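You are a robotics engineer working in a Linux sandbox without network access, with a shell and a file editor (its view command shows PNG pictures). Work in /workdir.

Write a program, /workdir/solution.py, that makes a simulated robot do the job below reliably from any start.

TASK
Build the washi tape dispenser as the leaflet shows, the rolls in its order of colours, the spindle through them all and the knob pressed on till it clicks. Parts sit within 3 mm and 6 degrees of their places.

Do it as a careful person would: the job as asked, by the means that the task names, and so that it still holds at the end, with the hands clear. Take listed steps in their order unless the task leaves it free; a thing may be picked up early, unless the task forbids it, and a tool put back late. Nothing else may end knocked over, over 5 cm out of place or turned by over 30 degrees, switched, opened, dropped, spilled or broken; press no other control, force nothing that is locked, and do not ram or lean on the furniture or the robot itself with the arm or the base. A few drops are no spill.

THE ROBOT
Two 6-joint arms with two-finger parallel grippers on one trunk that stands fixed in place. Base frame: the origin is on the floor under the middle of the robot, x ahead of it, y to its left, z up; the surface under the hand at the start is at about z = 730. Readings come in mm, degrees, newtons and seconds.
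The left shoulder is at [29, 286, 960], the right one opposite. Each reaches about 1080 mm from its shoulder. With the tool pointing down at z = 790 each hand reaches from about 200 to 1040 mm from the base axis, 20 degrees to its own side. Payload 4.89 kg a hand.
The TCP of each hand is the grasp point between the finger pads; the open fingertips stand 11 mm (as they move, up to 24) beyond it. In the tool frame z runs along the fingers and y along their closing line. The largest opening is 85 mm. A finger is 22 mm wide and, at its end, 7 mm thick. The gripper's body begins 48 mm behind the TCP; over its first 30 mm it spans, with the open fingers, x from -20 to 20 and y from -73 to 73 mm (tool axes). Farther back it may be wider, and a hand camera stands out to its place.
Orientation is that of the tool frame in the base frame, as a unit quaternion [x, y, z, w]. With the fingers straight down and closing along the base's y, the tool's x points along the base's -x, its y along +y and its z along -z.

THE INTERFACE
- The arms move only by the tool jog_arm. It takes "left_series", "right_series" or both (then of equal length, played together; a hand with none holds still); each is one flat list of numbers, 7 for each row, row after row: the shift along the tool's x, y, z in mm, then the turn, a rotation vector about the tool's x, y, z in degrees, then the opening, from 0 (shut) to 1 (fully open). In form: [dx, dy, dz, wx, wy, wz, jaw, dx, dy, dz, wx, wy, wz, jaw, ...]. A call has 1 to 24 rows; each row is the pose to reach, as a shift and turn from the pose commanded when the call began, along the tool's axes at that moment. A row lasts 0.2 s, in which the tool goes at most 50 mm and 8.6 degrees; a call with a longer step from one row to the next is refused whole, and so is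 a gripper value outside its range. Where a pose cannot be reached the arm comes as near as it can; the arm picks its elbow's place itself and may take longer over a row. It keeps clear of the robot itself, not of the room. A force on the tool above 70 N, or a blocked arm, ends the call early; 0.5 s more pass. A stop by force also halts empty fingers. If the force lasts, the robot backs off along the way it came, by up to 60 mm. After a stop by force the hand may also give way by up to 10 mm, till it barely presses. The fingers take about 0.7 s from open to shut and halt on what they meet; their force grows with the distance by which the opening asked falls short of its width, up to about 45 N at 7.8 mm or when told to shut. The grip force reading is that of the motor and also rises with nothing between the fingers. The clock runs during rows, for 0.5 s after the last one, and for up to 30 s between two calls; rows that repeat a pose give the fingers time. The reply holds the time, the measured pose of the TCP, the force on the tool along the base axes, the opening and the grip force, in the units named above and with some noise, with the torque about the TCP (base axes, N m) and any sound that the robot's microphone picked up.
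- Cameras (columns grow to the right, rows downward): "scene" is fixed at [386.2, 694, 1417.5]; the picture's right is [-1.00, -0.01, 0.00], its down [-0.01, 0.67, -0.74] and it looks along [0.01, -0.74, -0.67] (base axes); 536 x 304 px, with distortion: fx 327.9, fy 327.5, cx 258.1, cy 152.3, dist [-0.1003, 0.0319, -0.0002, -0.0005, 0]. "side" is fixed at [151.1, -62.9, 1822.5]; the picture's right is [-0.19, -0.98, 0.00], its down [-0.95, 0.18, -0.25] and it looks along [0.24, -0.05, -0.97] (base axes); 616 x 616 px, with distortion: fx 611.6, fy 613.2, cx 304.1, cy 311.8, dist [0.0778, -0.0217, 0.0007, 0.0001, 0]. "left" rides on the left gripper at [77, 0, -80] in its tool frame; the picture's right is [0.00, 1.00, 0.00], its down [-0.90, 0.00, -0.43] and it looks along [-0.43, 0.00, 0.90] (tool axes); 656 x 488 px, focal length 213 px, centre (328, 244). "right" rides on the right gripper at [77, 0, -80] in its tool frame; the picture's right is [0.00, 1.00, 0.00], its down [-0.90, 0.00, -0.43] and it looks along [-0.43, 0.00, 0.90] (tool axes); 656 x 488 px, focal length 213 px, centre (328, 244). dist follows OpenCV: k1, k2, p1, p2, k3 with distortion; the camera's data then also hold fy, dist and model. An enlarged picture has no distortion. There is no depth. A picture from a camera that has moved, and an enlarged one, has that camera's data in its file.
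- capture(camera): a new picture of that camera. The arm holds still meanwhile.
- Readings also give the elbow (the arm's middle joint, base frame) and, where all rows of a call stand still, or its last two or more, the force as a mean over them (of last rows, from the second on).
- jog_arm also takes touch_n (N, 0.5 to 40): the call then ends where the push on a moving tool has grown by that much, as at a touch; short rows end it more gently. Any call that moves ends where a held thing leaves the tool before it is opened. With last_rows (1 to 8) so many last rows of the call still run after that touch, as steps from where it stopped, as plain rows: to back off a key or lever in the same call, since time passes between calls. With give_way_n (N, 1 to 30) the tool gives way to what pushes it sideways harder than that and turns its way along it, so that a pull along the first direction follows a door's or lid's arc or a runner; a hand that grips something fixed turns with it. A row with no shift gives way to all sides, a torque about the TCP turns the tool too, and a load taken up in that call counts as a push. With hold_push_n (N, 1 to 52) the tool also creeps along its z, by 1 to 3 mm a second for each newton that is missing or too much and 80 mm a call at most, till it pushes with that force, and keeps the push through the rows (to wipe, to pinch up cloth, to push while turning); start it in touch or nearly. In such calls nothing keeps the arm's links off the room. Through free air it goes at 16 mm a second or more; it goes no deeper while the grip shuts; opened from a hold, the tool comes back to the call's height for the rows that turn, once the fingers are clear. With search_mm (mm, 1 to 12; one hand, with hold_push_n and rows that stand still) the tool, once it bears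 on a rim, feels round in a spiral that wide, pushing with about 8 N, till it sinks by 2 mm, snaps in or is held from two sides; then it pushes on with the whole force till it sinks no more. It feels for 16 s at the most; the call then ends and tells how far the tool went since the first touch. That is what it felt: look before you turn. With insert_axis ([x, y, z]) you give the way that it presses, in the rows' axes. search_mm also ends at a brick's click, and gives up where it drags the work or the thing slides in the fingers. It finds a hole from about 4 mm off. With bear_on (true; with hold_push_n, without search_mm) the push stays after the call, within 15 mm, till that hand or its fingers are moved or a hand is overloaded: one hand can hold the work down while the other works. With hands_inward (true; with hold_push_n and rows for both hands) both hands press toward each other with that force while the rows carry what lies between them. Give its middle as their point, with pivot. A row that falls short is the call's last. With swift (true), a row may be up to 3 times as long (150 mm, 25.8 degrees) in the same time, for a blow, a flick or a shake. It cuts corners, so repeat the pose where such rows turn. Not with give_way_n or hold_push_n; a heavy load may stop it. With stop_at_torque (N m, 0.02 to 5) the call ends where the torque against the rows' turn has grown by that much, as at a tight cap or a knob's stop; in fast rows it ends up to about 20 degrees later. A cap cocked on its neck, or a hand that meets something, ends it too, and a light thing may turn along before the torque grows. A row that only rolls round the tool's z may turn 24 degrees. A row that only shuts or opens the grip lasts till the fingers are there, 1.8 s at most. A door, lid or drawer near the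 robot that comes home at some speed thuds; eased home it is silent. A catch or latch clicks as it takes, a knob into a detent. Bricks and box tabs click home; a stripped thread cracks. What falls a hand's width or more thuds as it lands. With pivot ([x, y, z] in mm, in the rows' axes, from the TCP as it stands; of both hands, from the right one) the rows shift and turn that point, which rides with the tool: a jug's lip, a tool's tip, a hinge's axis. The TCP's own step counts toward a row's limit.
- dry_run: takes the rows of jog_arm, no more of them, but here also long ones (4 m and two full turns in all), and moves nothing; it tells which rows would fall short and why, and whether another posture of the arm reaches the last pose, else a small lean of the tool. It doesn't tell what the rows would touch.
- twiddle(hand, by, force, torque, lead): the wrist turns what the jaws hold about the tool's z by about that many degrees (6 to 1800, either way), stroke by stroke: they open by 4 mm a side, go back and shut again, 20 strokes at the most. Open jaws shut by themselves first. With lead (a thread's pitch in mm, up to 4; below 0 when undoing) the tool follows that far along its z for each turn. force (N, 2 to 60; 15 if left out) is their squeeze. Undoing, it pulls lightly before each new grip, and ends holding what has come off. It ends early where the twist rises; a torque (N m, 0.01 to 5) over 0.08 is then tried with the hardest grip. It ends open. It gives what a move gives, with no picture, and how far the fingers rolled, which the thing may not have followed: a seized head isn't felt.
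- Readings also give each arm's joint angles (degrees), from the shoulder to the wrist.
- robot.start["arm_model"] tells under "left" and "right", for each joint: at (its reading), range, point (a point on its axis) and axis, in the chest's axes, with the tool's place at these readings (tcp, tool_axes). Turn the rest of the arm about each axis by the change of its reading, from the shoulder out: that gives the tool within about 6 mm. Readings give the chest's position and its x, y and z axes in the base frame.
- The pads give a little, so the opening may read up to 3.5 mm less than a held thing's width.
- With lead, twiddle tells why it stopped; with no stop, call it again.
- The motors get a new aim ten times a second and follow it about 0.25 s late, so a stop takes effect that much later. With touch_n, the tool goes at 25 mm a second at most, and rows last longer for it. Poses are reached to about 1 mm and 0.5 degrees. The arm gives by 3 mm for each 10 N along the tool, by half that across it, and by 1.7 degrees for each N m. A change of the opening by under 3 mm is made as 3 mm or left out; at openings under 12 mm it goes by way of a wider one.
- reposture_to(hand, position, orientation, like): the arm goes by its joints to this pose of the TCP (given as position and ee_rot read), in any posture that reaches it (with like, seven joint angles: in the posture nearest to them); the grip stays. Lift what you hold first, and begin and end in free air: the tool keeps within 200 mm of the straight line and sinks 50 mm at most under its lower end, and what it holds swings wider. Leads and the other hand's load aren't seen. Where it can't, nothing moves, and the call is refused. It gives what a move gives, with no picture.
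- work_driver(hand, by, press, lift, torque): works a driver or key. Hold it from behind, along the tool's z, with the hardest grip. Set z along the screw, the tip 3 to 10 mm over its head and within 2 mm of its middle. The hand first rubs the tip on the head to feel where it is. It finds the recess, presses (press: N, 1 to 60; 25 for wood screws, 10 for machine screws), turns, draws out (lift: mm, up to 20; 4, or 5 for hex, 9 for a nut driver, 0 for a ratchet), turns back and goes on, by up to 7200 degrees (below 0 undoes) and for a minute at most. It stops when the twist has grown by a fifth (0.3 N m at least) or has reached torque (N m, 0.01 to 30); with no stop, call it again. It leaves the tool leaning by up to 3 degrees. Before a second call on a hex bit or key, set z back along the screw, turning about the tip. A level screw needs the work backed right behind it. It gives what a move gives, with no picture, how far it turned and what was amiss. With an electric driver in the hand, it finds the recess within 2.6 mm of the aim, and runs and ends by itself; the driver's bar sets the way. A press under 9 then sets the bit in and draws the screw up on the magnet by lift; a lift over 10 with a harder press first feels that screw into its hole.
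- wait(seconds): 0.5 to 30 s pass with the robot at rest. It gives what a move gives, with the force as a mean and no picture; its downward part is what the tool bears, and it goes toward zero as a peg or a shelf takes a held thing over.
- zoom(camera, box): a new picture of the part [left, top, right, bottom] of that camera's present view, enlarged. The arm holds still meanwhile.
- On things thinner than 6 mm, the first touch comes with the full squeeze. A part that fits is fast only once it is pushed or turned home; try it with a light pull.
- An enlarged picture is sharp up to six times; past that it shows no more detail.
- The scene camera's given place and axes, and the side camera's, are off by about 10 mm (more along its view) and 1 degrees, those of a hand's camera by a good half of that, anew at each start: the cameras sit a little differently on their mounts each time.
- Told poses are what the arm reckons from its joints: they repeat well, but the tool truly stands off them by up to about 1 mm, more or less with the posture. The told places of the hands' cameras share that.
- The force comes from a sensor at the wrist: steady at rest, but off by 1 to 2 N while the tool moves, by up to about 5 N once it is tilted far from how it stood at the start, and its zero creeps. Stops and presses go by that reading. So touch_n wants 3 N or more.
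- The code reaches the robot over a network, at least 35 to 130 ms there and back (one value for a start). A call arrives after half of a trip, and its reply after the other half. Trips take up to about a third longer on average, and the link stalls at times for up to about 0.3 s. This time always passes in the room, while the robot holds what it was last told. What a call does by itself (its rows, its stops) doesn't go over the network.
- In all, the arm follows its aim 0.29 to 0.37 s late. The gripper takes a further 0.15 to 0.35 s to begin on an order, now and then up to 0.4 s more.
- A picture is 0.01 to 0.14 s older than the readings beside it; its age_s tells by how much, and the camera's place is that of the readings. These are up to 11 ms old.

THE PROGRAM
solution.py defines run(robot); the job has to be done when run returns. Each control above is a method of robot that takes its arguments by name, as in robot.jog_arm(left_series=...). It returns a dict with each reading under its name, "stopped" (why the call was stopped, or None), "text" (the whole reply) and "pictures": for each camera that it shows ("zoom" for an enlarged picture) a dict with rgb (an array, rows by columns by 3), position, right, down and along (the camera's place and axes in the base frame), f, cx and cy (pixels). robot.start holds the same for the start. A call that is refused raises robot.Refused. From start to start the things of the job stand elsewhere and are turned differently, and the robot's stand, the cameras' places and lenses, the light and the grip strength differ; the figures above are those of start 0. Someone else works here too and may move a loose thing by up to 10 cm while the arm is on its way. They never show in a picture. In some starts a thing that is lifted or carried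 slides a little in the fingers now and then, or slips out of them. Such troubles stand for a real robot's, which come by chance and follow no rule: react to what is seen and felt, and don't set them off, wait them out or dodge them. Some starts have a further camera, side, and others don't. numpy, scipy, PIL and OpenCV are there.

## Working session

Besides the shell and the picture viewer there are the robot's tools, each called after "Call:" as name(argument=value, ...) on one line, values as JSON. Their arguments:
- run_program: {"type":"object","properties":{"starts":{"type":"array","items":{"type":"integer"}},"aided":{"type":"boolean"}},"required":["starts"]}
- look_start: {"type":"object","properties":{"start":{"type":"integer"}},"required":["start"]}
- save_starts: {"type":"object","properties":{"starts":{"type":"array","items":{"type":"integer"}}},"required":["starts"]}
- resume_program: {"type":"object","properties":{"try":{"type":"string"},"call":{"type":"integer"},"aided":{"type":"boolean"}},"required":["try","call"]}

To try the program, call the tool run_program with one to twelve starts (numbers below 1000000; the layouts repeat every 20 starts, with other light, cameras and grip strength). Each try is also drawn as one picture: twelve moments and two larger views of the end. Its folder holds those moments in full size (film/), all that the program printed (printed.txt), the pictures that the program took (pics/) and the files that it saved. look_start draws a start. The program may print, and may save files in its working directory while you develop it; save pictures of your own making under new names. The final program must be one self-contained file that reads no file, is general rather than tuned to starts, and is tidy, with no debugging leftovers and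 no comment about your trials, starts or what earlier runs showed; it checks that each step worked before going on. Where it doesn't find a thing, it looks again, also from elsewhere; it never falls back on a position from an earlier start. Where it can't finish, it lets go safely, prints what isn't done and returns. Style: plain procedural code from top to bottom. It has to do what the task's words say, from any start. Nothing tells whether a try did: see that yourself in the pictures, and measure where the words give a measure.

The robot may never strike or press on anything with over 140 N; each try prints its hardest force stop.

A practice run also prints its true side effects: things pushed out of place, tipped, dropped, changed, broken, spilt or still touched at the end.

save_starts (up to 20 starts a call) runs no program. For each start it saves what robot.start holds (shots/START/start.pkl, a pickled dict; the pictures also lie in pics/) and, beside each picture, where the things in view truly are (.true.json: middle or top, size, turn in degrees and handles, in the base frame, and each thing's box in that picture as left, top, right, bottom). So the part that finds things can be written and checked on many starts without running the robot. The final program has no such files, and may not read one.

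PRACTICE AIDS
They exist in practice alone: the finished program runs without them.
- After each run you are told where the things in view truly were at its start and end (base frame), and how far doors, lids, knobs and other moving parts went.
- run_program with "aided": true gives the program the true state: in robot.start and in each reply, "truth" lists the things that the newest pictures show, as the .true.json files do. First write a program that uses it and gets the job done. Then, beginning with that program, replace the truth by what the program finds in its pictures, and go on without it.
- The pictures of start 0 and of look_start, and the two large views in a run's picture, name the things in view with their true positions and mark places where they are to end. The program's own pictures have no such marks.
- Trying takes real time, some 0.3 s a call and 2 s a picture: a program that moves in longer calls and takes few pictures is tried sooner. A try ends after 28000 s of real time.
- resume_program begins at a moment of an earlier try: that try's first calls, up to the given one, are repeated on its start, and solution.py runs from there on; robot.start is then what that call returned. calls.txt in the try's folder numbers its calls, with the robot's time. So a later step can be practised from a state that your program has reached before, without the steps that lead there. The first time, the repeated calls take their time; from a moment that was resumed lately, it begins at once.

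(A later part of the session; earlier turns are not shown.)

```bash
cd /workdir/dev; cat p1_shapes.py p2_motion.py
```

```text
"""Builds the washi tape dispenser: cheeks, rolls, spindle, knob, back rail and front bar.

Lengths are mm and angles degrees. A pose is a 4 x 4 matrix in the robot's base frame.
Every part is found in the hand cameras' pictures by fitting a model of its shape.
"""
import itertools

import cv2
import numpy as np
from scipy.ndimage import gaussian_filter1d
from scipy.optimize import least_squares
from scipy.spatial.transform import Rotation

# ---------------------------------------------------------------- poses

UP = np.array([0.0, 0.0, 1.0])


def shift(x=0.0, y=0.0, z=0.0):
    pose = np.eye(4)
    pose[:3, 3] = x, y, z
    return pose


def twist(step):
    """The pose for a shift and a rotation vector."""
    pose = shift(*step[:3])
    pose[:3, :3] = Rotation.from_rotvec(step[3:], degrees=True).as_matrix()
    return pose


def untwist(pose):
    return np.r_[pose[:3, 3], Rotation.from_matrix(pose[:3, :3]).as_rotvec(degrees=True)]


def turn(axis, angle):
    return twist(np.eye(6)[3 + 'xyz'.index(axis)] * angle)


def inverse(pose):
    return np.linalg.inv(pose)


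def carry(pose, points):
    return np.asarray(points, float) @ pose[:3, :3].T + pose[:3, 3]


def placed(pose, point):
    """The same orientation at another point."""
    return shift(*(point - pose[:3, 3])) @ pose


def raised(pose, height):
    return shift(z=height) @ pose


def length(vectors):
    return np.linalg.norm(vectors, axis=-1)


def angle_between(a, b):
    return np.degrees(np.arctan2(length(np.cross(a, b)), np.dot(a, b)))


def swing(a, b):
    """The smallest turn that takes direction a to direction b."""
    axis = np.cross(a, b)
    return twist(np.r_[0, 0, 0, axis / max(length(axis), 1e-9) * angle_between(a, b)])


def heading(vector):
    return np.degrees(np.arctan2(vector[1], vector[0]))


def down(yaw=0.0, lean=0.0):
    """Fingers downward. At yaw 0 the camera is on the robot's side; a lean raises the camera."""
    return turn('z', yaw) @ turn('y', 180 + lean)


def tilt_of(pose):
    """How far the fingers are from pointing straight down."""
    return angle_between(pose[:3, 2], -UP)


# ---------------------------------------------------------------- shapes

MAP_SCALE = 4
MAP_BORDER = 25


def ring(radius):
    angles = np.linspace(0, 2 * np.pi, 48, endpoint=False)
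    return radius * np.c_[np.cos(angles), np.sin(angles)]


def box(u0, u1, v0, v1):
    return np.array([(u0, v0), (u1, v0), (u1, v1), (u0, v1)], float)


def mirrored(half):
    """An outline from its right half, listed from the bottom up."""
    return np.vstack([half, np.array(half)[::-1] * [-1, 1]])


def prism(colour, axis, low, high, outline, *holes):
    """An anticlockwise outline with holes, drawn out along an axis, with a map of distances to it."""
    loops = [np.array(outline, float)] + [hole[::-1] for hole in holes]
    origin = loops[0].min(0) - MAP_BORDER
    width, height = ((np.ptp(loops[0], axis=0) + 2 * MAP_BORDER) * MAP_SCALE).astype(int)
    mask = np.zeros((height, width), np.uint8)
    for index, loop in enumerate(loops):
        cv2.fillPoly(mask, [np.round((loop - origin) * MAP_SCALE).astype(np.int32)], int(index == 0))
    distance = cv2.distanceTransform(1 - mask, cv2.DIST_L2, 5) - cv2.distanceTransform(mask, cv2.DIST_L2, 5)
    order = {'x': [1, 2, 0], 'y': [0, 2, 1], 'z': [0, 1, 2]}[axis]
    return dict(colour=colour, order=order, low=low, high=high, loops=loops, origin=origin, map=distance / MAP_SCALE)


def gap(prisms, points):
    """The distance of points from a solid, below zero inside; it is capped far from the solid."""
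    nearest = np.full(points.shape[:-1], float(MAP_BORDER))
    for piece in prisms:
        u, v, w = (points[..., index] for index in piece['order'])
        rows, columns = piece['map'].shape
        across = piece['map'][((v - piece['origin'][1]) * MAP_SCALE + 0.5).clip(0, rows - 1).astype(int),
                              ((u - piece['origin'][0]) * MAP_SCALE + 0.5).clip(0, columns - 1).astype(int)]
        nearest = np.minimum(nearest, np.maximum(across, np.maximum(piece['low'] - w, w - piece['high'])))
    return nearest


def spread(low, high, spacing):
    count = max(1, round((high - low) / spacing))
    return low + (np.arange(count) + 0.5) * (high - low) / count


def solid(spacing, *prisms):
    """A shape made of prisms, with samples on its edges and on its faces.

    An edge sample is a point, the edge's direction and the normals of the two faces that meet there.
    A face sample is a point and its normal. Each sample has the colour of its prism.
    """
    edges, faces, edge_colours, face_colours = [], [], [], []
    for piece in prisms:
        low, high, own_edges, own_faces = piece['low'], piece['high'], [], []
        for loop in piece['loops']:
            sides = np.roll(loop, -1, 0) - loop
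            along = np.c_[sides / length(sides)[:, None], np.zeros(len(loop))]
            outward = np.cross(along, UP)
            for i, corner in enumerate(loop):
                for w in spread(low, high, spacing):
                    own_edges.append([(*corner, w), UP, outward[i - 1], outward[i]])
                for s in spread(0, length(sides[i]), spacing):
                    point = corner + s * along[i, :2]
                    own_edges += [[(*point, low), along[i], outward[i], -UP], [(*point, high), along[i], outward[i], UP]]
                    own_faces += [[(*point, w), outward[i]] for w in spread(low, high, spacing)]
        (u0, v0), (u1, v1) = piece['loops'][0].min(0), piece['loops'][0].max(0)
        for point in itertools.product(spread(u0, u1, spacing), spread(v0, v1, spacing)):
            if piece['map'][tuple(((point - piece['origin']) * MAP_SCALE).astype(int)[::-1])] < -0.6:
                own_faces += [[(*point, low), -UP], [(*point, high), UP]]
        back = np.argsort(piece['order'])
        edges.append(np.array(own_edges)[..., back])
        faces.append(np.array(own_faces).reshape(-1, 2, 3)[..., back])
        edge_colours += [piece['colour']] * len(own_edges)
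        face_colours += [piece['colour']] * len(own_faces)
    edges, faces = np.vstack(edges), np.vstack(faces)
    point, _, first, second = edges.transpose(1, 0, 2)
    bare_edges = gap(prisms, point + 0.6 * (first + second)) > 0
    bare_faces = gap(prisms, faces[:, 0] + 0.8 * faces[:, 1]) > 0
    seam = (gap(prisms, point + 0.7 * (first - second)) < 0) & (np.abs((first * second).sum(1)) < 0.1)
    return dict(prisms=list(prisms), radius=length(point).max(), edges=edges[bare_edges], faces=faces[bare_faces],
                seam=seam[bare_edges], edge_colours=np.array(edge_colours)[bare_edges],
                face_colours=np.array(face_colours)[bare_faces])


def roll_shape(colour):
    return solid(2.5, prism(colour, 'z', -7.5, 7.5, ring(21.5), ring(16.9)),
                 prism('wood', 'z', -7.5, 7.5, ring(16.9), ring(15.4)))


def bar_shape(colour):
    return solid(3, prism(colour, 'z', -6, 6, mirrored([(8, -87.5), (8, -82.5), (5, -82.5), (5, 82.5), (8, 82.5), (8, 87.5)])))


MAT_Z, TABLE_Z = 738.0, 730.0
MAT_CENTRE, MAT_HALF = np.array([20.0, 0.0]), np.array([160.0, 400.0])
AXIS_HEIGHT, SLOT_Y, POCKET_PITCH, NOTCH_X, BAR_HEIGHT = 41.0, 76.5, 19.1, 33.0, 54.0
ROLLS = ('pink', 'orange', 'yellow', 'green', 'teal', 'blue', 'purple')

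SHAPES = {colour: roll_shape(colour) for colour in ROLLS}
SHAPES['rail'], SHAPES['bar'] = bar_shape('brown'), bar_shape('gold')
SHAPES['knob'] = solid(2.5, prism('red', 'z', -8, 8, ring(17)))
SHAPES['spindle'] = solid(4, prism('red', 'z', -91, -77.6, ring(17)), prism('wood', 'z', -77.6, 81.5, ring(12)),
                          prism('wood', 'z', 81.5, 92.6, ring(6)))
SHAPES['cheek'] = solid(3, prism('white', 'y', -4, 4, mirrored(
    [(26, 0), (28, 2), (28, 10), (44, 10), (44, 50), (39.7, 50), (38.5, 48.8), (38.5, 40), (27.5, 40), (27.5, 48.8),
     (26.3, 50), (20, 50), (12, 57)]) - [0, 33.5], ring(13)))
SHAPES['base'] = solid(
    4, prism('wood', 'z', 0, 17.2, mirrored([(44, -98), (48.2, -96.2), (50, -92), (50, 92), (48.2, 96.2), (44, 98)]),
             box(-28.5, 28.5, -81, -72), box(-28.5, 28.5, 72, 81)),
    prism('wood', 'y', -68, 68, mirrored([(22.3, 15), (22.3, 28), (19.6, 28), (4.2, 17.2)])),
    *[prism('wood', 'y', y - 1.2, y + 1.2, box(-19, 19, 16, 26.7)) for y in POCKET_PITCH * np.arange(-3.5, 4)])
SHAPES['blocks'] = solid(4, *[
    prism('wood', 'z', 0, 9, (np.array([(51, 74), (59, 74), (59, 108), (25, 108), (25, 100), (51, 100)]) * [x, y])[::x * y])
    for x in (-1, 1) for y in (-1, 1)])
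SHAPES['board'] = solid(4, *SHAPES['base']['prisms'], *SHAPES['blocks']['prisms'])

FINGER = [prism('black', 'x', -11, 11, [(0, -75), (34, -75), (34, -46), (15, -22), (7, -8), (7, 0), (0, 0)]),
          prism('black', 'x', -20, 20, [(0, -75), (30, -75), (30, -46), (6, -46)])]
PALM = solid(14, prism('black', 'x', -20, 20, box(-73, 73, -78, -42)), prism('black', 'z', -300, -78, box(-45, 45, -45, 45)),
             prism('black', 'y', -22, 22, [(45, -112), (106, -112), (106, -92), (96, -71), (45, -71)]))
FINGER_POINTS = solid(7, *FINGER)['edges'][:, 0]


def tip_reach(width):
    """How far the fingertips stand beyond the TCP at an opening."""
    return np.interp(width, [0, 20, 43, 60, 85], [24, 23.7, 22, 19, 11])


def finger_poses(width):
    return [turn('z', yaw) @ shift(0, width / 2, tip_reach(width)) for yaw in (0, 180)]


def hand_points(width):
    return np.vstack([PALM['edges'][:, 0]] + [carry(pose, FINGER_POINTS) for pose in finger_poses(width)])


# ---------------------------------------------------------------- what is known

SIDE = {'left': 1, 'right': -1}
OTHER = {'left': 'right', 'right': 'left'}
ORDER = ('left cheek', 'right cheek', *ROLLS, 'spindle', 'knob', 'rail', 'bar')
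TIME_LIMIT = 2400.0                         # no new attempt is begun after this time
MOST_TILT = 68.0                            # a hand that leans more brings its wrist too near the table
COMPLIANCE = np.array([0.15, 0.15, 0.3])    # mm that a hand gives for each newton, along the tool's axes

robot = None      # the interface
reading = {}      # the newest readings
aim = {}          # hand -> the pose last commanded
opening = {}      # hand -> the opening last commanded
mount = {}        # hand -> the correction of its camera's place
load = {}         # hand -> (name, pose in the tool frame) of the part that it holds
where = {}        # name -> pose of a part at rest; also 'board' and 'base'
mistaken = []     # names and poses that a second look did not bear out
failed = {}       # name -> closing directions of the grasps that failed on it
unloaded = {}     # hand -> its force reading before it touched anything
handled = set()   # the parts that have been picked up, and so may lie any way up
heard = set()     # the sounds since the knob was picked up
done = set()      # the parts that have been seen in their places


class Trouble(Exception):
    """A step did not go as planned; the job is taken up again after a new look."""


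def kind(name):
    return 'roll' if name in ROLLS else 'rail' if name == 'bar' else name.split()[-1]


def shape_of(name):
    return SHAPES[name.split()[-1]]


def tool(hand):
    pose = shift(*reading[hand + '_position'])
    pose[:3, :3] = Rotation.from_quat(reading[hand + '_ee_rot']).as_matrix()
    return pose


def force(hand):
    return np.array(reading[hand + '_wrist_force'], float)


def on_board(x=0.0, y=0.0, z=0.0):
    return carry(where['board'], [x, y, z])


def seat(name):
    """Where a part belongs."""
    if kind(name) == 'cheek':
        return where['base'] @ shift(0, SLOT_Y * SIDE[name.split()[0]], AXIS_HEIGHT)
    if kind(name) == 'roll':
        return where['base'] @ shift(0, POCKET_PITCH * (3 - ROLLS.index(name)), AXIS_HEIGHT) @ turn('x', 90)
    if kind(name) == 'rail':
        return where['base'] @ shift(NOTCH_X if name == 'rail' else -NOTCH_X, 0, BAR_HEIGHT)
    return where['base'] @ shift(0, {'spindle': -3.5, 'knob': 87.5}[name], AXIS_HEIGHT - 0.5) @ turn('x', -90)


def near_seat(name, pose):
    """Whether a part is in or close to its place; the spindle may stand out along its axis."""
    offset = (pose - seat(name))[:3, 3] * [1, 0.1 if name == 'spindle' else 1, 1]
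    return length(offset) < 12


WALL_Y = -610.0
FIXTURES = (SHAPES['blocks']['prisms']
            + [prism('wood', 'z', 0, 12, box(x - 10, x + 10, 196, 244)) for x in (-75, 5)]
            + [prism('wood', 'z', 0, 12, box(116, 144, y - 5.5, y + 5.5)) for y in (-39.5, 58.5)]
            + [prism('wood', 'z', 0, 7, box(78, 152, y - 3, y + 3)) for y in (195, 295)])


def floor_height(points):
    """The height of the mat or the table under points."""
    local = carry(inverse(where['board']), points)
    return np.where((np.abs(local[..., :2] - MAT_CENTRE) < MAT_HALF + 1).all(-1), MAT_Z, TABLE_Z)


def clearance(points, ignore=()):
    """For each set of points, the least distance to the leaflet, the wall, the board's fittings and the parts."""
    local = carry(inverse(where['board']), points)
    x, y, z = local[..., 0], local[..., 1], local[..., 2]
    leaflet = np.maximum.reduce([195 + 0.36 * z - x, np.abs(y) - 275, z - 265])
    room = np.minimum.reduce([leaflet, y - WALL_Y, gap(FIXTURES, local)])
    for name, pose in where.items():
        if name != 'board' and name not in ignore:
            near = length(points - pose[:3, 3]) < shape_of(name)['radius'] + MAP_BORDER
            room[near] = np.minimum(room[near], gap(shape_of(name)['prisms'], carry(inverse(pose), points[near])))
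    return room.min(-1)


# ---------------------------------------------------------------- moving


def rows_for(hand, poses):
    rows = [np.r_[untwist(inverse(aim[hand]) @ pose), opening[hand] / 85] for pose in poses]
    return {hand + '_series': [float(value) for value in np.ravel(rows)]}


def play(paths, **options):
    """One call of the arms, with a list of poses for each hand that moves. Tells whether they got to the end."""
    series = {key: rows for hand in paths for key, rows in rows_for(hand, paths[hand]).items()}
    reading.update(robot.jog_arm(**series, **options))
    heard.update(sound for sound in ('snap', 'click') if sound in reading['text'])
    arrived = not reading['stopped'] and 'out of reach' not in reading['text']
    for hand, poses in paths.items():
        if arrived:
            aim[hand] = poses[-1]
        elif "row's line" in reading['text']:
            way, gone = (poses[-1] - aim[hand])[:3, 3], (tool(hand) - aim[hand])[:3, 3]
            aim[hand] = placed(poses[0], aim[hand][:3, 3] + way * (gone @ way) / (way @ way + 1e-9))
        else:
            aim[hand] = tool(hand)
    for hand, (name, grip) in list(load.items()):
        if reading[hand + '_width'] < opening[hand] + 1.2:
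            del load[hand]
            where[name] = tool(hand) @ grip
            raise Trouble('the %s slipped out of the fingers' % name)
    return arrived


def jog(hand, poses, **options):
    """Follows a path of any length. The rows are relative, so the aim is kept true by the readings."""
    for first in range(0, len(poses), 20):
        start = aim[hand]
        if not play({hand: poses[first:first + 20]}, **options):
            return False
        far = length((aim[hand] - start)[:3, 3]) > 100
        error = untwist(inverse(aim[hand]) @ tool(hand))
        aim[hand] = aim[hand] @ twist(error * np.repeat([0.9 if far else 0.5, 0.25], 3))
    return True


def between(start, goal, count):
    """Poses from start to goal: the tool's axis swings the short way while the tool spins about it."""
    tilt = untwist(swing(start[:3, 2], goal[:3, 2]))
    spin = untwist(inverse(twist(tilt) @ start) @ goal)[5]
    return [placed(twist(tilt * t) @ start @ turn('z', spin * t), start[:3, 3] * (1 - t) + goal[:3, 3] * t)
            for t in np.arange(1, count + 1) / count]


def line(start, goal, stride=40.0):
    step = untwist(inverse(start) @ goal)
    return between(start, goal, int(max(length(step[:3]) / stride, length(step[3:]) / 7)) + 1)


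def move(hand, goal, stride=40.0):
    """Moves straight through free air."""
    if not jog(hand, line(aim[hand], goal, stride)):
        raise Trouble('the %s arm was stopped' % hand)


def feel(hand, goal, touch=4.0, stride=4.0):
    """Moves straight until something is touched. Gives the way that was left."""
    if jog(hand, line(aim[hand], goal, stride), touch_n=touch):
        return 0.0
    return length(goal[:3, 3] - tool(hand)[:3, 3])


def set_jaws(hand, width):
    opening[hand] = width
    play({hand: [aim[hand]]})
    return reading[hand + '_width']


def wrist_offset(hand, pose):
    """The level vector from the arm's first axis to its wrist."""
    return carry(pose, [0, 0, -242])[:2] - [60, 420 * SIDE[hand]]


def arm_plane(hand, pose):
    """The turn of the upright plane in which the arm bends, and how far out in it the wrist is."""
    offset = wrist_offset(hand, pose)
    radius = max(length(offset), 135)
    return turn('z', heading(offset) + SIDE[hand] * np.degrees(np.arcsin(134 / radius))), np.sqrt(radius ** 2 - 134 ** 2)


def wrist_turn(hand, pose):
    """The angle of the arm's last joint."""
    return heading(np.cross(arm_plane(hand, pose)[0][:3, 1], pose[:3, 2]) @ pose[:3, :3])


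def wall_room(hand, pose):
    """How far the end of the forearm stays from the wall."""
    plane, out = arm_plane(hand, pose)
    end = carry(plane, [out - 100 * abs(pose[2, 2]), 0, 0]) + [60, 420 * SIDE[hand], MAT_Z]
    return carry(inverse(where['board']), end)[1] - WALL_Y - 65


def awkwardness(hand, pose):
    """A cost that grows near the wall, near either shoulder, and near the limits of reach and of the last joint."""
    radius, turned = length(wrist_offset(hand, pose)), abs(wrist_turn(hand, pose))
    excess = [320 - radius, 2 * (280 - radius), radius - 870, 2 * (radius - 910), turned - 120, 5 * (turned - 160),
              2 * (400 - length(wrist_offset(OTHER[hand], pose))), 25 - wall_room(hand, pose)]
    return np.maximum(excess, 0).sum()


def effort(hand, pose):
    return awkwardness(hand, pose) + 0.08 * abs(wrist_turn(hand, pose) - wrist_turn(hand, aim[hand]))


def reachable(hand, poses):
    if max(tilt_of(pose) for pose in poses) > max(MOST_TILT, tilt_of(aim[hand]) + 1):
        return False
    if min(wall_room(hand, pose) for pose in poses) < min(0, wall_room(hand, aim[hand]) - 1):
        return False
    picks = np.unique(np.linspace(0, len(poses) - 1, 24).round().astype(int))
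    return 'fall short' not in robot.dry_run(**rows_for(hand, [poses[i] for i in picks]))['text']


def swept_points(hand, poses):
    points = hand_points(max(opening[hand], reading[hand + '_width']))
    if hand in load:
        name, grip = load[hand]
        points = np.vstack([points, carry(grip, shape_of(name)['edges'][::9, 0])])
    return np.array([carry(pose, points) for pose in poses])


def crossing(hand, start, goal):
    """A level path that keeps away from the arm's own axis and turns the last joint evenly."""
    least = min(330, length(wrist_offset(hand, start)), length(wrist_offset(hand, goal)))
    count = len(line(start, goal))
    while count < 100:
        poses = []
        turns = np.linspace(wrist_turn(hand, start), wrist_turn(hand, goal), count + 1)[1:]
        for pose, turned in zip(between(start, goal, count), turns):
            offset = wrist_offset(hand, pose)
            pose = shift(*offset * max(0, least / length(offset) - 1)) @ pose
            poses.append(pose @ turn('z', wrist_turn(hand, pose) - turned))
        steps = np.array([untwist(inverse(a) @ b) for a, b in zip([start] + poses, poses)])
        if length(steps[:, :3]).max() < 45 and length(steps[:, 3:]).max() < 8.4:
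            return poses
        count += 1 + count // 5
    raise Trouble('the %s arm found no smooth way' % hand)


def travel(hand, goal, then=()):
    """Goes up, across and down to a pose, as low as is safe. Where it can't, it stays and says so."""
    start = aim[hand]
    if tilt_of(goal) > MOST_TILT:
        return False
    for height in max(start[2, 3], goal[2, 3]) + np.array([0, 20, 40, 70, 110, 170, 260]):
        above_start, above_goal = raised(start, height - start[2, 3]), raised(goal, height - goal[2, 3])
        across = crossing(hand, above_start, above_goal)
        points = swept_points(hand, across)
        if points[..., 2].min() > MAT_Z + 24 and clearance(points).min() > 10:
            path = line(start, above_start) * bool(height > start[2, 3] + 1) + across
            path += line(above_goal, goal, 25) * bool(height > goal[2, 3] + 1)
            if not reachable(hand, path + list(then)):
                return False
            if not jog(hand, path):
                raise Trouble('the %s arm was stopped on its way' % hand)
            return True
    return False


def go(hand, goal, then=()):
    if not travel(hand, goal, then):
        raise Trouble('the %s arm found no way' % hand)


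def park(hand):
    x, y, _ = on_board(-110, 360 * SIDE[hand])
    rest = shift(max(x, 420), y, 930) @ down()
    if length(aim[hand][:3, 3] - rest[:3, 3]) > 5:
        go(hand, rest)


def make_room(hand):
    if OTHER[hand] not in load:
        park(OTHER[hand])
```

```bash
cd /workdir/dev; cat p3_camera.py p4_fit.py p5_board.py
```

```text
# ---------------------------------------------------------------- pictures

FRAME = np.array([656, 488])
MAT_COLOUR = np.array([82.0, 127.0, 113.0])
COLOURS = {  # red, green and blue in full light; then windows: hue, its half width, least and most saturation, least value
    'mat': [(0, 0, 0), (161, 11, 0.12, 0.48, 0.15)],
    'white': [(0, 0, 0), (0, 190, -1, 0.14, 0.3)],
    'wood': [(0.80, 0.70, 0.53), (37, 13, 0.16, 0.52, 0.15)],
    'brown': [(0, 0, 0), (17, 12, 0.17, 0.6, 0.12)],
    'gold': [(0.95, 0.82, 0.40), (48, 13, 0.3, 1.1, 0.15), (70, 26, 0.1, 0.6, 0.85)],
    'red': [(0.90, 0.51, 0.49), (2, 13, 0.28, 0.8, 0.2)],
    'pink': [(0.92, 0.69, 0.67), (3, 18, 0.12, 0.42, 0.3)],
    'orange': [(0.90, 0.57, 0.33), (25, 10, 0.44, 1.1, 0.25)],
    'yellow': [(0.92, 0.79, 0.33), (48, 10, 0.46, 1.1, 0.25)],
    'green': [(0.60, 0.80, 0.56), (104, 28, 0.18, 0.8, 0.2)],
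    'teal': [(0, 0, 0), (180, 11, 0.42, 1.1, 0.15)],
    'blue': [(0.41, 0.57, 0.80), (215, 18, 0.27, 1.1, 0.2)],
    'purple': [(0.71, 0.63, 0.87), (262, 26, 0.15, 0.8, 0.2)]}
LENS_CENTRE = np.array([77.0, 0.0, -80.0])
lens = {}         # hand -> its camera's pose in the tool frame, focal length and picture centre


def camera_pose(picture):
    u, _, vt = np.linalg.svd(np.array([picture['right'], picture['down'], picture['along']]).T)
    pose = shift(*picture['position'])
    pose[:3, :3] = u @ vt
    return pose


def project(view, points):
    local = (points - view['pose'][:3, 3]) @ view['pose'][:3, :3]
    return local[..., :2] / np.maximum(local[..., 2:], 1) * view['f'] + view['centre']


def balanced(view):
    """Adds the picture's colours as they would be in plain light, judged by the green of the mat."""
    image = cv2.GaussianBlur(view['rgb'].astype(np.float32), (0, 0), 0.7)
    pixels = image[::4, ::4].reshape(-1, 3) + 1
    tints = np.log(pixels[:, [0, 2]] / pixels[:, [1]])
    centre = np.log(MAT_COLOUR[[0, 2]] / MAT_COLOUR[1])
    colour = MAT_COLOUR
    for radius in (0.25, 0.15, 0.1, 0.07):
        green = (length(tints - centre) < radius) & (pixels[:, 1] > 50)
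        if green.mean() > 0.005:
            centre, colour = np.median(tints[green], 0), np.median(pixels[green], 0)
    view['image'] = image * (MAT_COLOUR / colour / 255).astype(np.float32)
    burnt = image > np.maximum(0.94 * np.percentile(pixels, 99.8, axis=0), 205)
    view['burnt'] = burnt & ~burnt.all(2, keepdims=True)
    view['likeness'] = {}
    return view


def likeness(view, colour):
    """A picture that is 1 where a pixel has the colour and falls to 0 where it has not; overexposure is allowed for."""
    if colour not in view['likeness']:
        lit, *windows = COLOURS[colour]
        restored = np.maximum(view['image'], view['burnt'] * np.float32(lit))
        hue, saturation, value = cv2.split(cv2.cvtColor(restored, cv2.COLOR_RGB2HSV))
        margins = [np.minimum.reduce([(width - np.abs((hue - middle + 180) % 360 - 180)) / 6, (saturation - low) / 0.06,
                                      (high - saturation) / 0.08, (value - dark) / 0.1])
                   for middle, width, low, high, dark in windows]
        view['likeness'][colour] = np.clip(np.max(margins, 0) + 0.5, 0, 1)
    return view['likeness'][colour]


def sample(image, pixels):
    grid = pixels.reshape(len(pixels), -1, 2).astype(np.float32)
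    return cv2.remap(image, grid, None, cv2.INTER_LINEAR).reshape(pixels.shape[:-1] + image.shape[2:])


def photo(hand, points=None):
    """A picture of a hand's camera, enlarged on the given points."""
    if points is None:
        picture = robot.capture(camera=hand)['pictures'][hand]
        lens[hand] = dict(pose=inverse(tool(hand)) @ camera_pose(picture), f=picture['f'],
                          centre=np.array([picture['cx'], picture['cy']]))
    else:
        pixels = project(dict(lens[hand], pose=tool(hand) @ lens[hand]['pose'] @ mount[hand]), points)
        low, high = pixels.min(0).clip(0, FRAME), pixels.max(0).clip(0, FRAME)
        size = FRAME * np.clip(((high - low) / FRAME).max(), 0.18, 1)
        corner = ((low + high - size) / 2).clip(0, FRAME - size)
        picture = robot.zoom(camera=hand, box=[int(v) for v in np.r_[corner, corner + size].round()])['pictures']['zoom']
    told = camera_pose(picture)
    view = dict(rgb=picture['rgb'], told=told, pose=told @ mount[hand], f=picture['f'], hand=hand, tool=tool(hand),
                centre=np.array([picture['cx'], picture['cy']]) - 0.5, width=reading[hand + '_width'])
    return balanced(view)


def around(point, radius, height=0.0):
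    return point + np.array(list(itertools.product((-radius, radius), (-radius, radius), (-height, height))))


def view_from_above(hand, point, height, yaws=(0, 45, -45, 90, -90)):
    """Brings a hand's camera as nearly over a point as the arm and the leaflet allow. Tells whether it could."""
    outward = point - [60, 420 * SIDE[hand], point[2]]
    options = []
    for yaw, aside in itertools.product(yaws, np.arange(-5, 6) * 0.1 * height):
        eye = point + UP * height + aside * outward / length(outward)
        pose = shift(*eye) @ down(yaw) @ shift(0.15 * height) @ shift(*-LENS_CENTRE)
        x, _, z = carry(inverse(pose), point) - LENS_CENTRE
        if -0.5 < x / z < 0.2 and clearance(swept_points(hand, [pose]))[0] > 12:
            options.append((abs(aside) + 2 * effort(hand, pose), pose))
    return any(travel(hand, pose) for _, pose in sorted(options, key=lambda option: option[0])[:8])


# ---------------------------------------------------------------- fitting shapes to pictures

RAY_STEPS = np.r_[1:12:1.0, 12:40:2.0, 40:150:4.0]


def in_sight(view, points, blockers):
    """Which points lie in the picture with nothing between them and the camera."""
    pixels = project(view, points)
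    seen = ((pixels > 4) & (pixels < np.array(view['rgb'].shape[1::-1]) - 5)).all(1)
    rays = view['pose'][:3, 3] - points
    steps = points[:, None] + rays[:, None] * np.minimum(RAY_STEPS / length(rays)[:, None], 0.9)[..., None]
    fingers = [(FINGER, view['tool'] @ pose, 85, 1.0) for pose in finger_poses(view['width'])]
    solids = [(shape['prisms'], pose, shape['radius'], -0.1) for shape, pose in blockers]
    for prisms, pose, radius, margin in fingers + [(PALM['prisms'][:1], view['tool'], 110, 0)] + solids:
        near = (length(steps - pose[:3, 3]) < radius) & seen[:, None]
        seen[np.nonzero(near)[0][gap(prisms, carry(inverse(pose), steps[near])) < margin]] = False
    return seen


def thinned(mask, most):
    index = np.flatnonzero(mask)
    return index[np.random.default_rng(0).permutation(len(index))[:most]]


def facing(shape, normals, sight, least=0.0):
    """Which faces show their colour to the camera. The sides of the shiny bar only mirror what is around."""
    return ((normals * sight).sum(1) > least * length(sight)) & ((normals[:, 2] > 0.4) | (shape is not SHAPES['bar']))


def seen_edges(view, shape, pose, blockers):
    """The edge samples in sight, and which of them outline a patch of one colour."""
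    point = carry(pose, shape['edges'][:, 0])
    first, second = (shape['edges'][:, i] @ pose[:3, :3].T for i in (2, 3))
    sight = view['pose'][:3, 3] - point
    facing_first, facing_second = facing(shape, first, sight), facing(shape, second, sight)
    outline = np.where(shape['seam'], facing_second, facing_first != facing_second)
    crease = facing_first & facing_second & ((first * second).sum(1) < 0.85)
    index = thinned(outline | crease, 700)
    index = index[in_sight(view, (point + 0.4 * (first + second))[index], blockers + [(shape, pose)])]
    return index, outline[index]


def edge_lines(view, shape, pose, index):
    """For edge samples: the pixel, the outward normal in the picture and the pixels to a millimetre."""
    edges = shape['edges'][index]
    point = carry(pose, edges[:, 0])
    pixel = project(view, point)
    along = project(view, point + edges[:, 1] @ pose[:3, :3].T) - pixel
    normal = along[:, ::-1] * [1, -1] / (length(along)[:, None] + 1e-9)
    outward = np.where(shape['seam'][index, None], edges[:, 2], edges[:, 2] + edges[:, 3])
    normal *= np.sign(((project(view, point + outward @ pose[:3, :3].T) - pixel) * normal).sum(1))[:, None]
    return pixel, normal, view['f'] / carry(inverse(view['pose']), point)[:, 2].clip(20)


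def profiles(image, pixel, normal, offsets):
    lines = pixel[:, None] + offsets[..., None] * normal[:, None]
    return sum(sample(image, lines + k * normal[:, None, ::-1] * [1, -1]) for k in (-1.5, 0, 1.5)) / 3


def edge_offsets(view, shape, pose, index, reach, by_colour):
    """Searches across each edge sample for the edge in the picture. Gives the offset in mm and its strength."""
    pixel, normal, scale = edge_lines(view, shape, pose, index)
    step = max(0.4 / np.median(scale), reach / 14)
    blur = max(1.0 / np.median(scale), 0.9 * by_colour) / step
    count = int(reach / step + 2.5 * blur) + 1
    offsets = np.arange(-count, count + 1) * step
    if by_colour:
        level = np.zeros((len(index), len(offsets)))
        for colour in set(shape['edge_colours'][index]):
            own = shape['edge_colours'][index] == colour
            level[own] = profiles(likeness(view, colour), pixel[own], normal[own], offsets * scale[own, None])
        strength = (-2.5 * blur * gaussian_filter1d(level, blur, axis=1, order=1, mode='nearest')).clip(0)
    else:
        level = np.sqrt(profiles(view['image'], pixel, normal, offsets * scale[:, None]))
        strength = length(2.5 * blur * gaussian_filter1d(level, blur, axis=1, order=1, mode='nearest'))
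        strength = strength / (strength + 0.06)
    before, middle, after = strength[:, :-2], strength[:, 1:-1], strength[:, 2:]
    peaks = middle * (middle > before) * (middle >= after) * np.exp(-(offsets[1:-1] / reach) ** 2)
    best = np.arange(len(index)), peaks.argmax(1)
    bend = np.minimum(before[best] - 2 * middle[best] + after[best], -1e-9)
    found = offsets[1:-1][best[1]] + step * (0.5 * (before[best] - after[best]) / bend).clip(-0.5, 0.5)
    return found, middle[best] * (peaks[best] > 0), normal, scale


def fit(views, shape, guess, doubt, reaches, blockers=(), frame=None):
    """Moves a shape from a guess onto its edges in the pictures.

    doubt is how far it may be off along and about the axes of frame (its own, if left out).
    reaches are the search widths, round by round; the wide rounds go by colour, the narrow ones by contrast.
    """
    frame = placed(guess if frame is None else frame, guess[:3, 3])
    doubt, change, sights = np.maximum(doubt, 1e-3), np.zeros(6), None

    def posed(step):
        return frame @ twist(step) @ inverse(frame) @ guess

    for count, reach in enumerate(reaches):
        pose, by_colour = posed(change), reach > 1.5
        if count % 2 == 0:
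            sights = [seen_edges(view, shape, pose, list(blockers)) for view in views]
        slopes, offsets, weights = [], [], []
        for view, (index, outline) in zip(views, sights):
            index = index[outline] if by_colour else index
            if len(index) > 5:
                found, strength, normal, scale = edge_offsets(view, shape, pose, index, reach, by_colour)
                moved = [project(view, carry(posed(change + 0.1 * unit), shape['edges'][index, 0]))
                         for unit in np.r_[np.zeros((1, 6)), np.eye(6)]]
                slopes.append(((np.array(moved[1:]) - moved[0]) * normal).sum(2).T / scale[:, None] / 0.1)
                offsets.append(found)
                weights.append(strength ** 2)
        if not slopes:
            break
        slopes, offsets, weights, step = np.vstack(slopes), np.hstack(offsets), np.hstack(weights), np.zeros(6)
        for tolerance in reach * np.array([1, 0.6, 0.35, 0.25, 0.2]):
            weight = weights / (1 + ((offsets - slopes @ step) / tolerance) ** 2) ** 2 / (1.0 if by_colour else 0.5) ** 2 / 4
            step = np.linalg.solve(slopes.T * weight @ slopes + np.diag(doubt ** -2.0),
                                   slopes.T @ (weight * offsets) - change / doubt ** 2)
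        change += step
    return posed(change)


def face_pixels(view, shape, pose, blockers):
    """The pixels and colours of the face samples in sight."""
    point, normal = carry(pose, shape['faces'][:, 0]), shape['faces'][:, 1] @ pose[:3, :3].T
    sight = view['pose'][:3, 3] - point
    index = thinned(facing(shape, normal, sight, 0.2), 400)
    index = index[in_sight(view, (point + 0.5 * normal)[index], list(blockers) + [(shape, pose)])]
    return project(view, point[index]), shape['face_colours'][index]


def agreement(view, shape, pose, blockers=()):
    """How well a pose matches a picture, from 0 to 1: the share of right colours times that of edges found."""
    pixels, colours = face_pixels(view, shape, pose, blockers)
    index, outline = seen_edges(view, shape, pose, list(blockers))
    if len(pixels) < 10 or outline.sum() < 10:
        return 0.0
    painted = sum(sample(likeness(view, colour), pixels[colours == colour]).sum() for colour in set(colours)) / len(pixels)
    found, strength, _, scale = edge_offsets(view, shape, pose, index[outline], 1.2, False)
    edged = np.mean((2 * strength).clip(0, 1) * np.exp(-(found / np.maximum(0.8, 1.2 / scale)) ** 2))
    return painted * edged


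# ---------------------------------------------------------------- the board and the cameras


def on_plane(view, pixels, height):
    """Where the lines of sight through pixels meet a level plane."""
    rays = np.c_[(pixels - view['centre']) / view['f'], np.ones(len(pixels))] @ view['pose'][:3, :3].T
    return view['pose'][:3, 3] + rays * (height - view['pose'][2, 3]) / rays[:, 2:]


def from_above(view, image, xs, ys, height):
    """The picture redrawn on a level plane, with x down the rows and y along them, and where it is valid."""
    points = np.dstack([*np.meshgrid(xs, ys, indexing='ij'), np.full((len(xs), len(ys)), height)])
    pixels = project(view, points).astype(np.float32)
    valid = ((pixels > 0) & (pixels < np.array(image.shape[1::-1]) - 1)).all(-1)
    return sample(image, pixels), valid & (carry(inverse(view['pose']), points)[..., 2] > 1)


def stencil(outlines, yaw, cell, size):
    """Outlines drawn filled around the middle of a square, as from_above would show them."""
    mask = np.zeros((size, size), np.uint8)
    for outline in outlines:
        points = np.array(outline) @ turn('z', yaw)[:2, :2].T
        cv2.fillConvexPoly(mask, np.round((points[:, ::-1] / cell + size // 2) * 16).astype(np.int32), 1, shift=4)
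    return mask.astype(np.float32)


def find_board(views):
    """The pose of the board, roughly, from the outline of its mat and the wooden base on it."""
    cell = 5.0
    xs, ys = np.arange(0, 1300, cell), np.arange(-900, 900, cell)
    mat, table, wood = (np.max([np.multiply(*from_above(view, likeness(view, colour), xs, ys, height)) for view in views], 0)
                        for colour, height in (('mat', MAT_Z), ('white', MAT_Z), ('wood', MAT_Z + 17)))
    (x0, y0), (x1, y1) = MAT_CENTRE - MAT_HALF, MAT_CENTRE + MAT_HALF
    best = 0, None
    for yaw in range(-24, 25, 3):
        inside, wider, base = (stencil([outline], yaw, cell, 211) for outline in (
            box(x0, x1, y0, y1), box(x0 - 30, x1 + 30, y0 - 30, y1 + 30), box(-52, 52, -100, 100)))
        score = sum(cv2.filter2D(image, -1, mask, borderType=cv2.BORDER_CONSTANT) for image, mask in (
            (mat - table * (1 - mat), 2 * inside - wider), (wood - mat, 4 * base))) / inside.sum()
        row, column = np.unravel_index(score.argmax(), score.shape)
        if score.max() > best[0]:
            best = score.max(), shift(xs[row], ys[column], MAT_Z) @ turn('z', yaw)
    return best[1] if best[0] > 0.55 else None


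def grid_marks(view, board):
    """Points on the mat's printed lines with the lines' normals, and the pixels where the picture shows them."""
    nodes = np.array(list(itertools.product(range(-110, 151, 20), range(-230, 231, 20), [0])), float)
    points = np.vstack([nodes + [0, 10, 0], nodes + [10, 0, 0]])
    normals = np.repeat([[1.0, 0, 0], [0, 1.0, 0]], len(nodes), 0)
    offsets = np.arange(-7, 7.01, 0.2)
    lines = points[:, None] + offsets[:, None] * normals[:, None]
    strips = [project(view, carry(board, lines + k * np.cross(normals, UP)[:, None])) for k in (-4, -2, 0, 2, 4)]
    level = sum(sample(view['image'], strip).mean(-1) for strip in strips) / 5
    ridge = (gaussian_filter1d(level, 2, axis=1) - gaussian_filter1d(level, 7, axis=1))[:, 10:-10]
    green = np.mean([sample(likeness(view, 'mat'), strip).mean(1) for strip in strips], 0) > 0.85
    near = length(carry(board, points) - view['pose'][:3, 3]) < 1.6 * view['f']
    good = green & near & (ridge.max(1) > 0.008)
    seen = points + offsets[10:-10][ridge.argmax(1), None] * normals
    return points[good], normals[good], project(view, carry(board, seen[good]))


def solve_mount(views, boards):
    """How a hand's camera truly sits, and where the board is, from the mat's grid in several pictures."""
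    marks = [grid_marks(view, board) for view, board in zip(views, boards)]

    def posed(values):
        return shift(*values[:2]) @ where['board'] @ turn('z', values[2]), twist(values[3:])

    def misfit(values):
        board, correction = posed(values)
        errors = [((carry(inverse(board), on_plane(dict(view, pose=view['told'] @ correction), pixels, MAT_Z)) - points)
                   * normals).sum(1) for view, (points, normals, pixels) in zip(views, marks)]
        return np.hstack(errors + [0.02 * values[3:6], 0.3 * values[6:]])

    values = least_squares(misfit, np.zeros(9), loss='soft_l1', f_scale=1.0).x
    values = least_squares(misfit, values, loss='cauchy', f_scale=0.4).x
    errors = np.abs(misfit(values))
    return *posed(values), len(errors) > 150 and np.median(errors) < 0.5


def board_in(view):
    """The board's pose as one picture shows it through a camera that is not yet corrected."""
    poses = [fit([view], SHAPES['board'], where['board'] @ shift(x, y), [20, 20, 8, 0.4, 0.4, 4], [20, 12, 6, 3, 1.5, 1.2, 1])
             for x, y in ((0, 0), (8, 8), (8, -8), (-8, 8), (-8, -8))]
    return max(poses, key=lambda pose: agreement(view, SHAPES['board'], pose))


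def calibrate(hand):
    """Finds how a hand's camera sits, and with it the board's exact place."""
    make_room(hand)
    views, boards = [], []
    for height in (200, 240):
        for y, yaw in ((120 * SIDE[hand], 0), (0, 90 * SIDE[hand]), (-120 * SIDE[hand], 0), (0, -90 * SIDE[hand])):
            if view_from_above(hand, on_board(-10, y), height, [yaw]):
                views.append(photo(hand))
                boards.append(board_in(views[-1]))
        if len(views) > 2:
            board, correction, fitted = solve_mount(views, boards)
            print('cal', hand, len(views), fitted, untwist(board).round(1), untwist(correction).round(1))  # DBG
            if fitted:
                where['board'], mount[hand] = board, correction
                return
    raise Trouble('the %s camera does not show the mat clearly' % hand)


def get_bearings():
    """Finds the board from high up, then corrects both hand cameras on its mat."""
    for hand in SIDE:
        aim[hand], opening[hand], mount[hand] = tool(hand), 85, np.eye(4)
        move(hand, raised(aim[hand], max(0, 1090 - aim[hand][2, 3])))
    views = []
    for x, y in ((400, 250), (600, 200), (450, 380)):
        for hand in sorted(SIDE, key=lambda hand: SIDE[hand] * aim[hand][1, 3]):
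            move(hand, shift(x, y * SIDE[hand], 1170) @ down(0, -15))
        views += [photo(hand) for hand in SIDE]
        board = find_board(views)
        if board is not None:
            where['board'] = where['base'] = board
            for hand in ('right', 'left'):
                calibrate(hand)
            where['base'] = where['board']
            return True
    raise Trouble('the board is nowhere to be seen')
```

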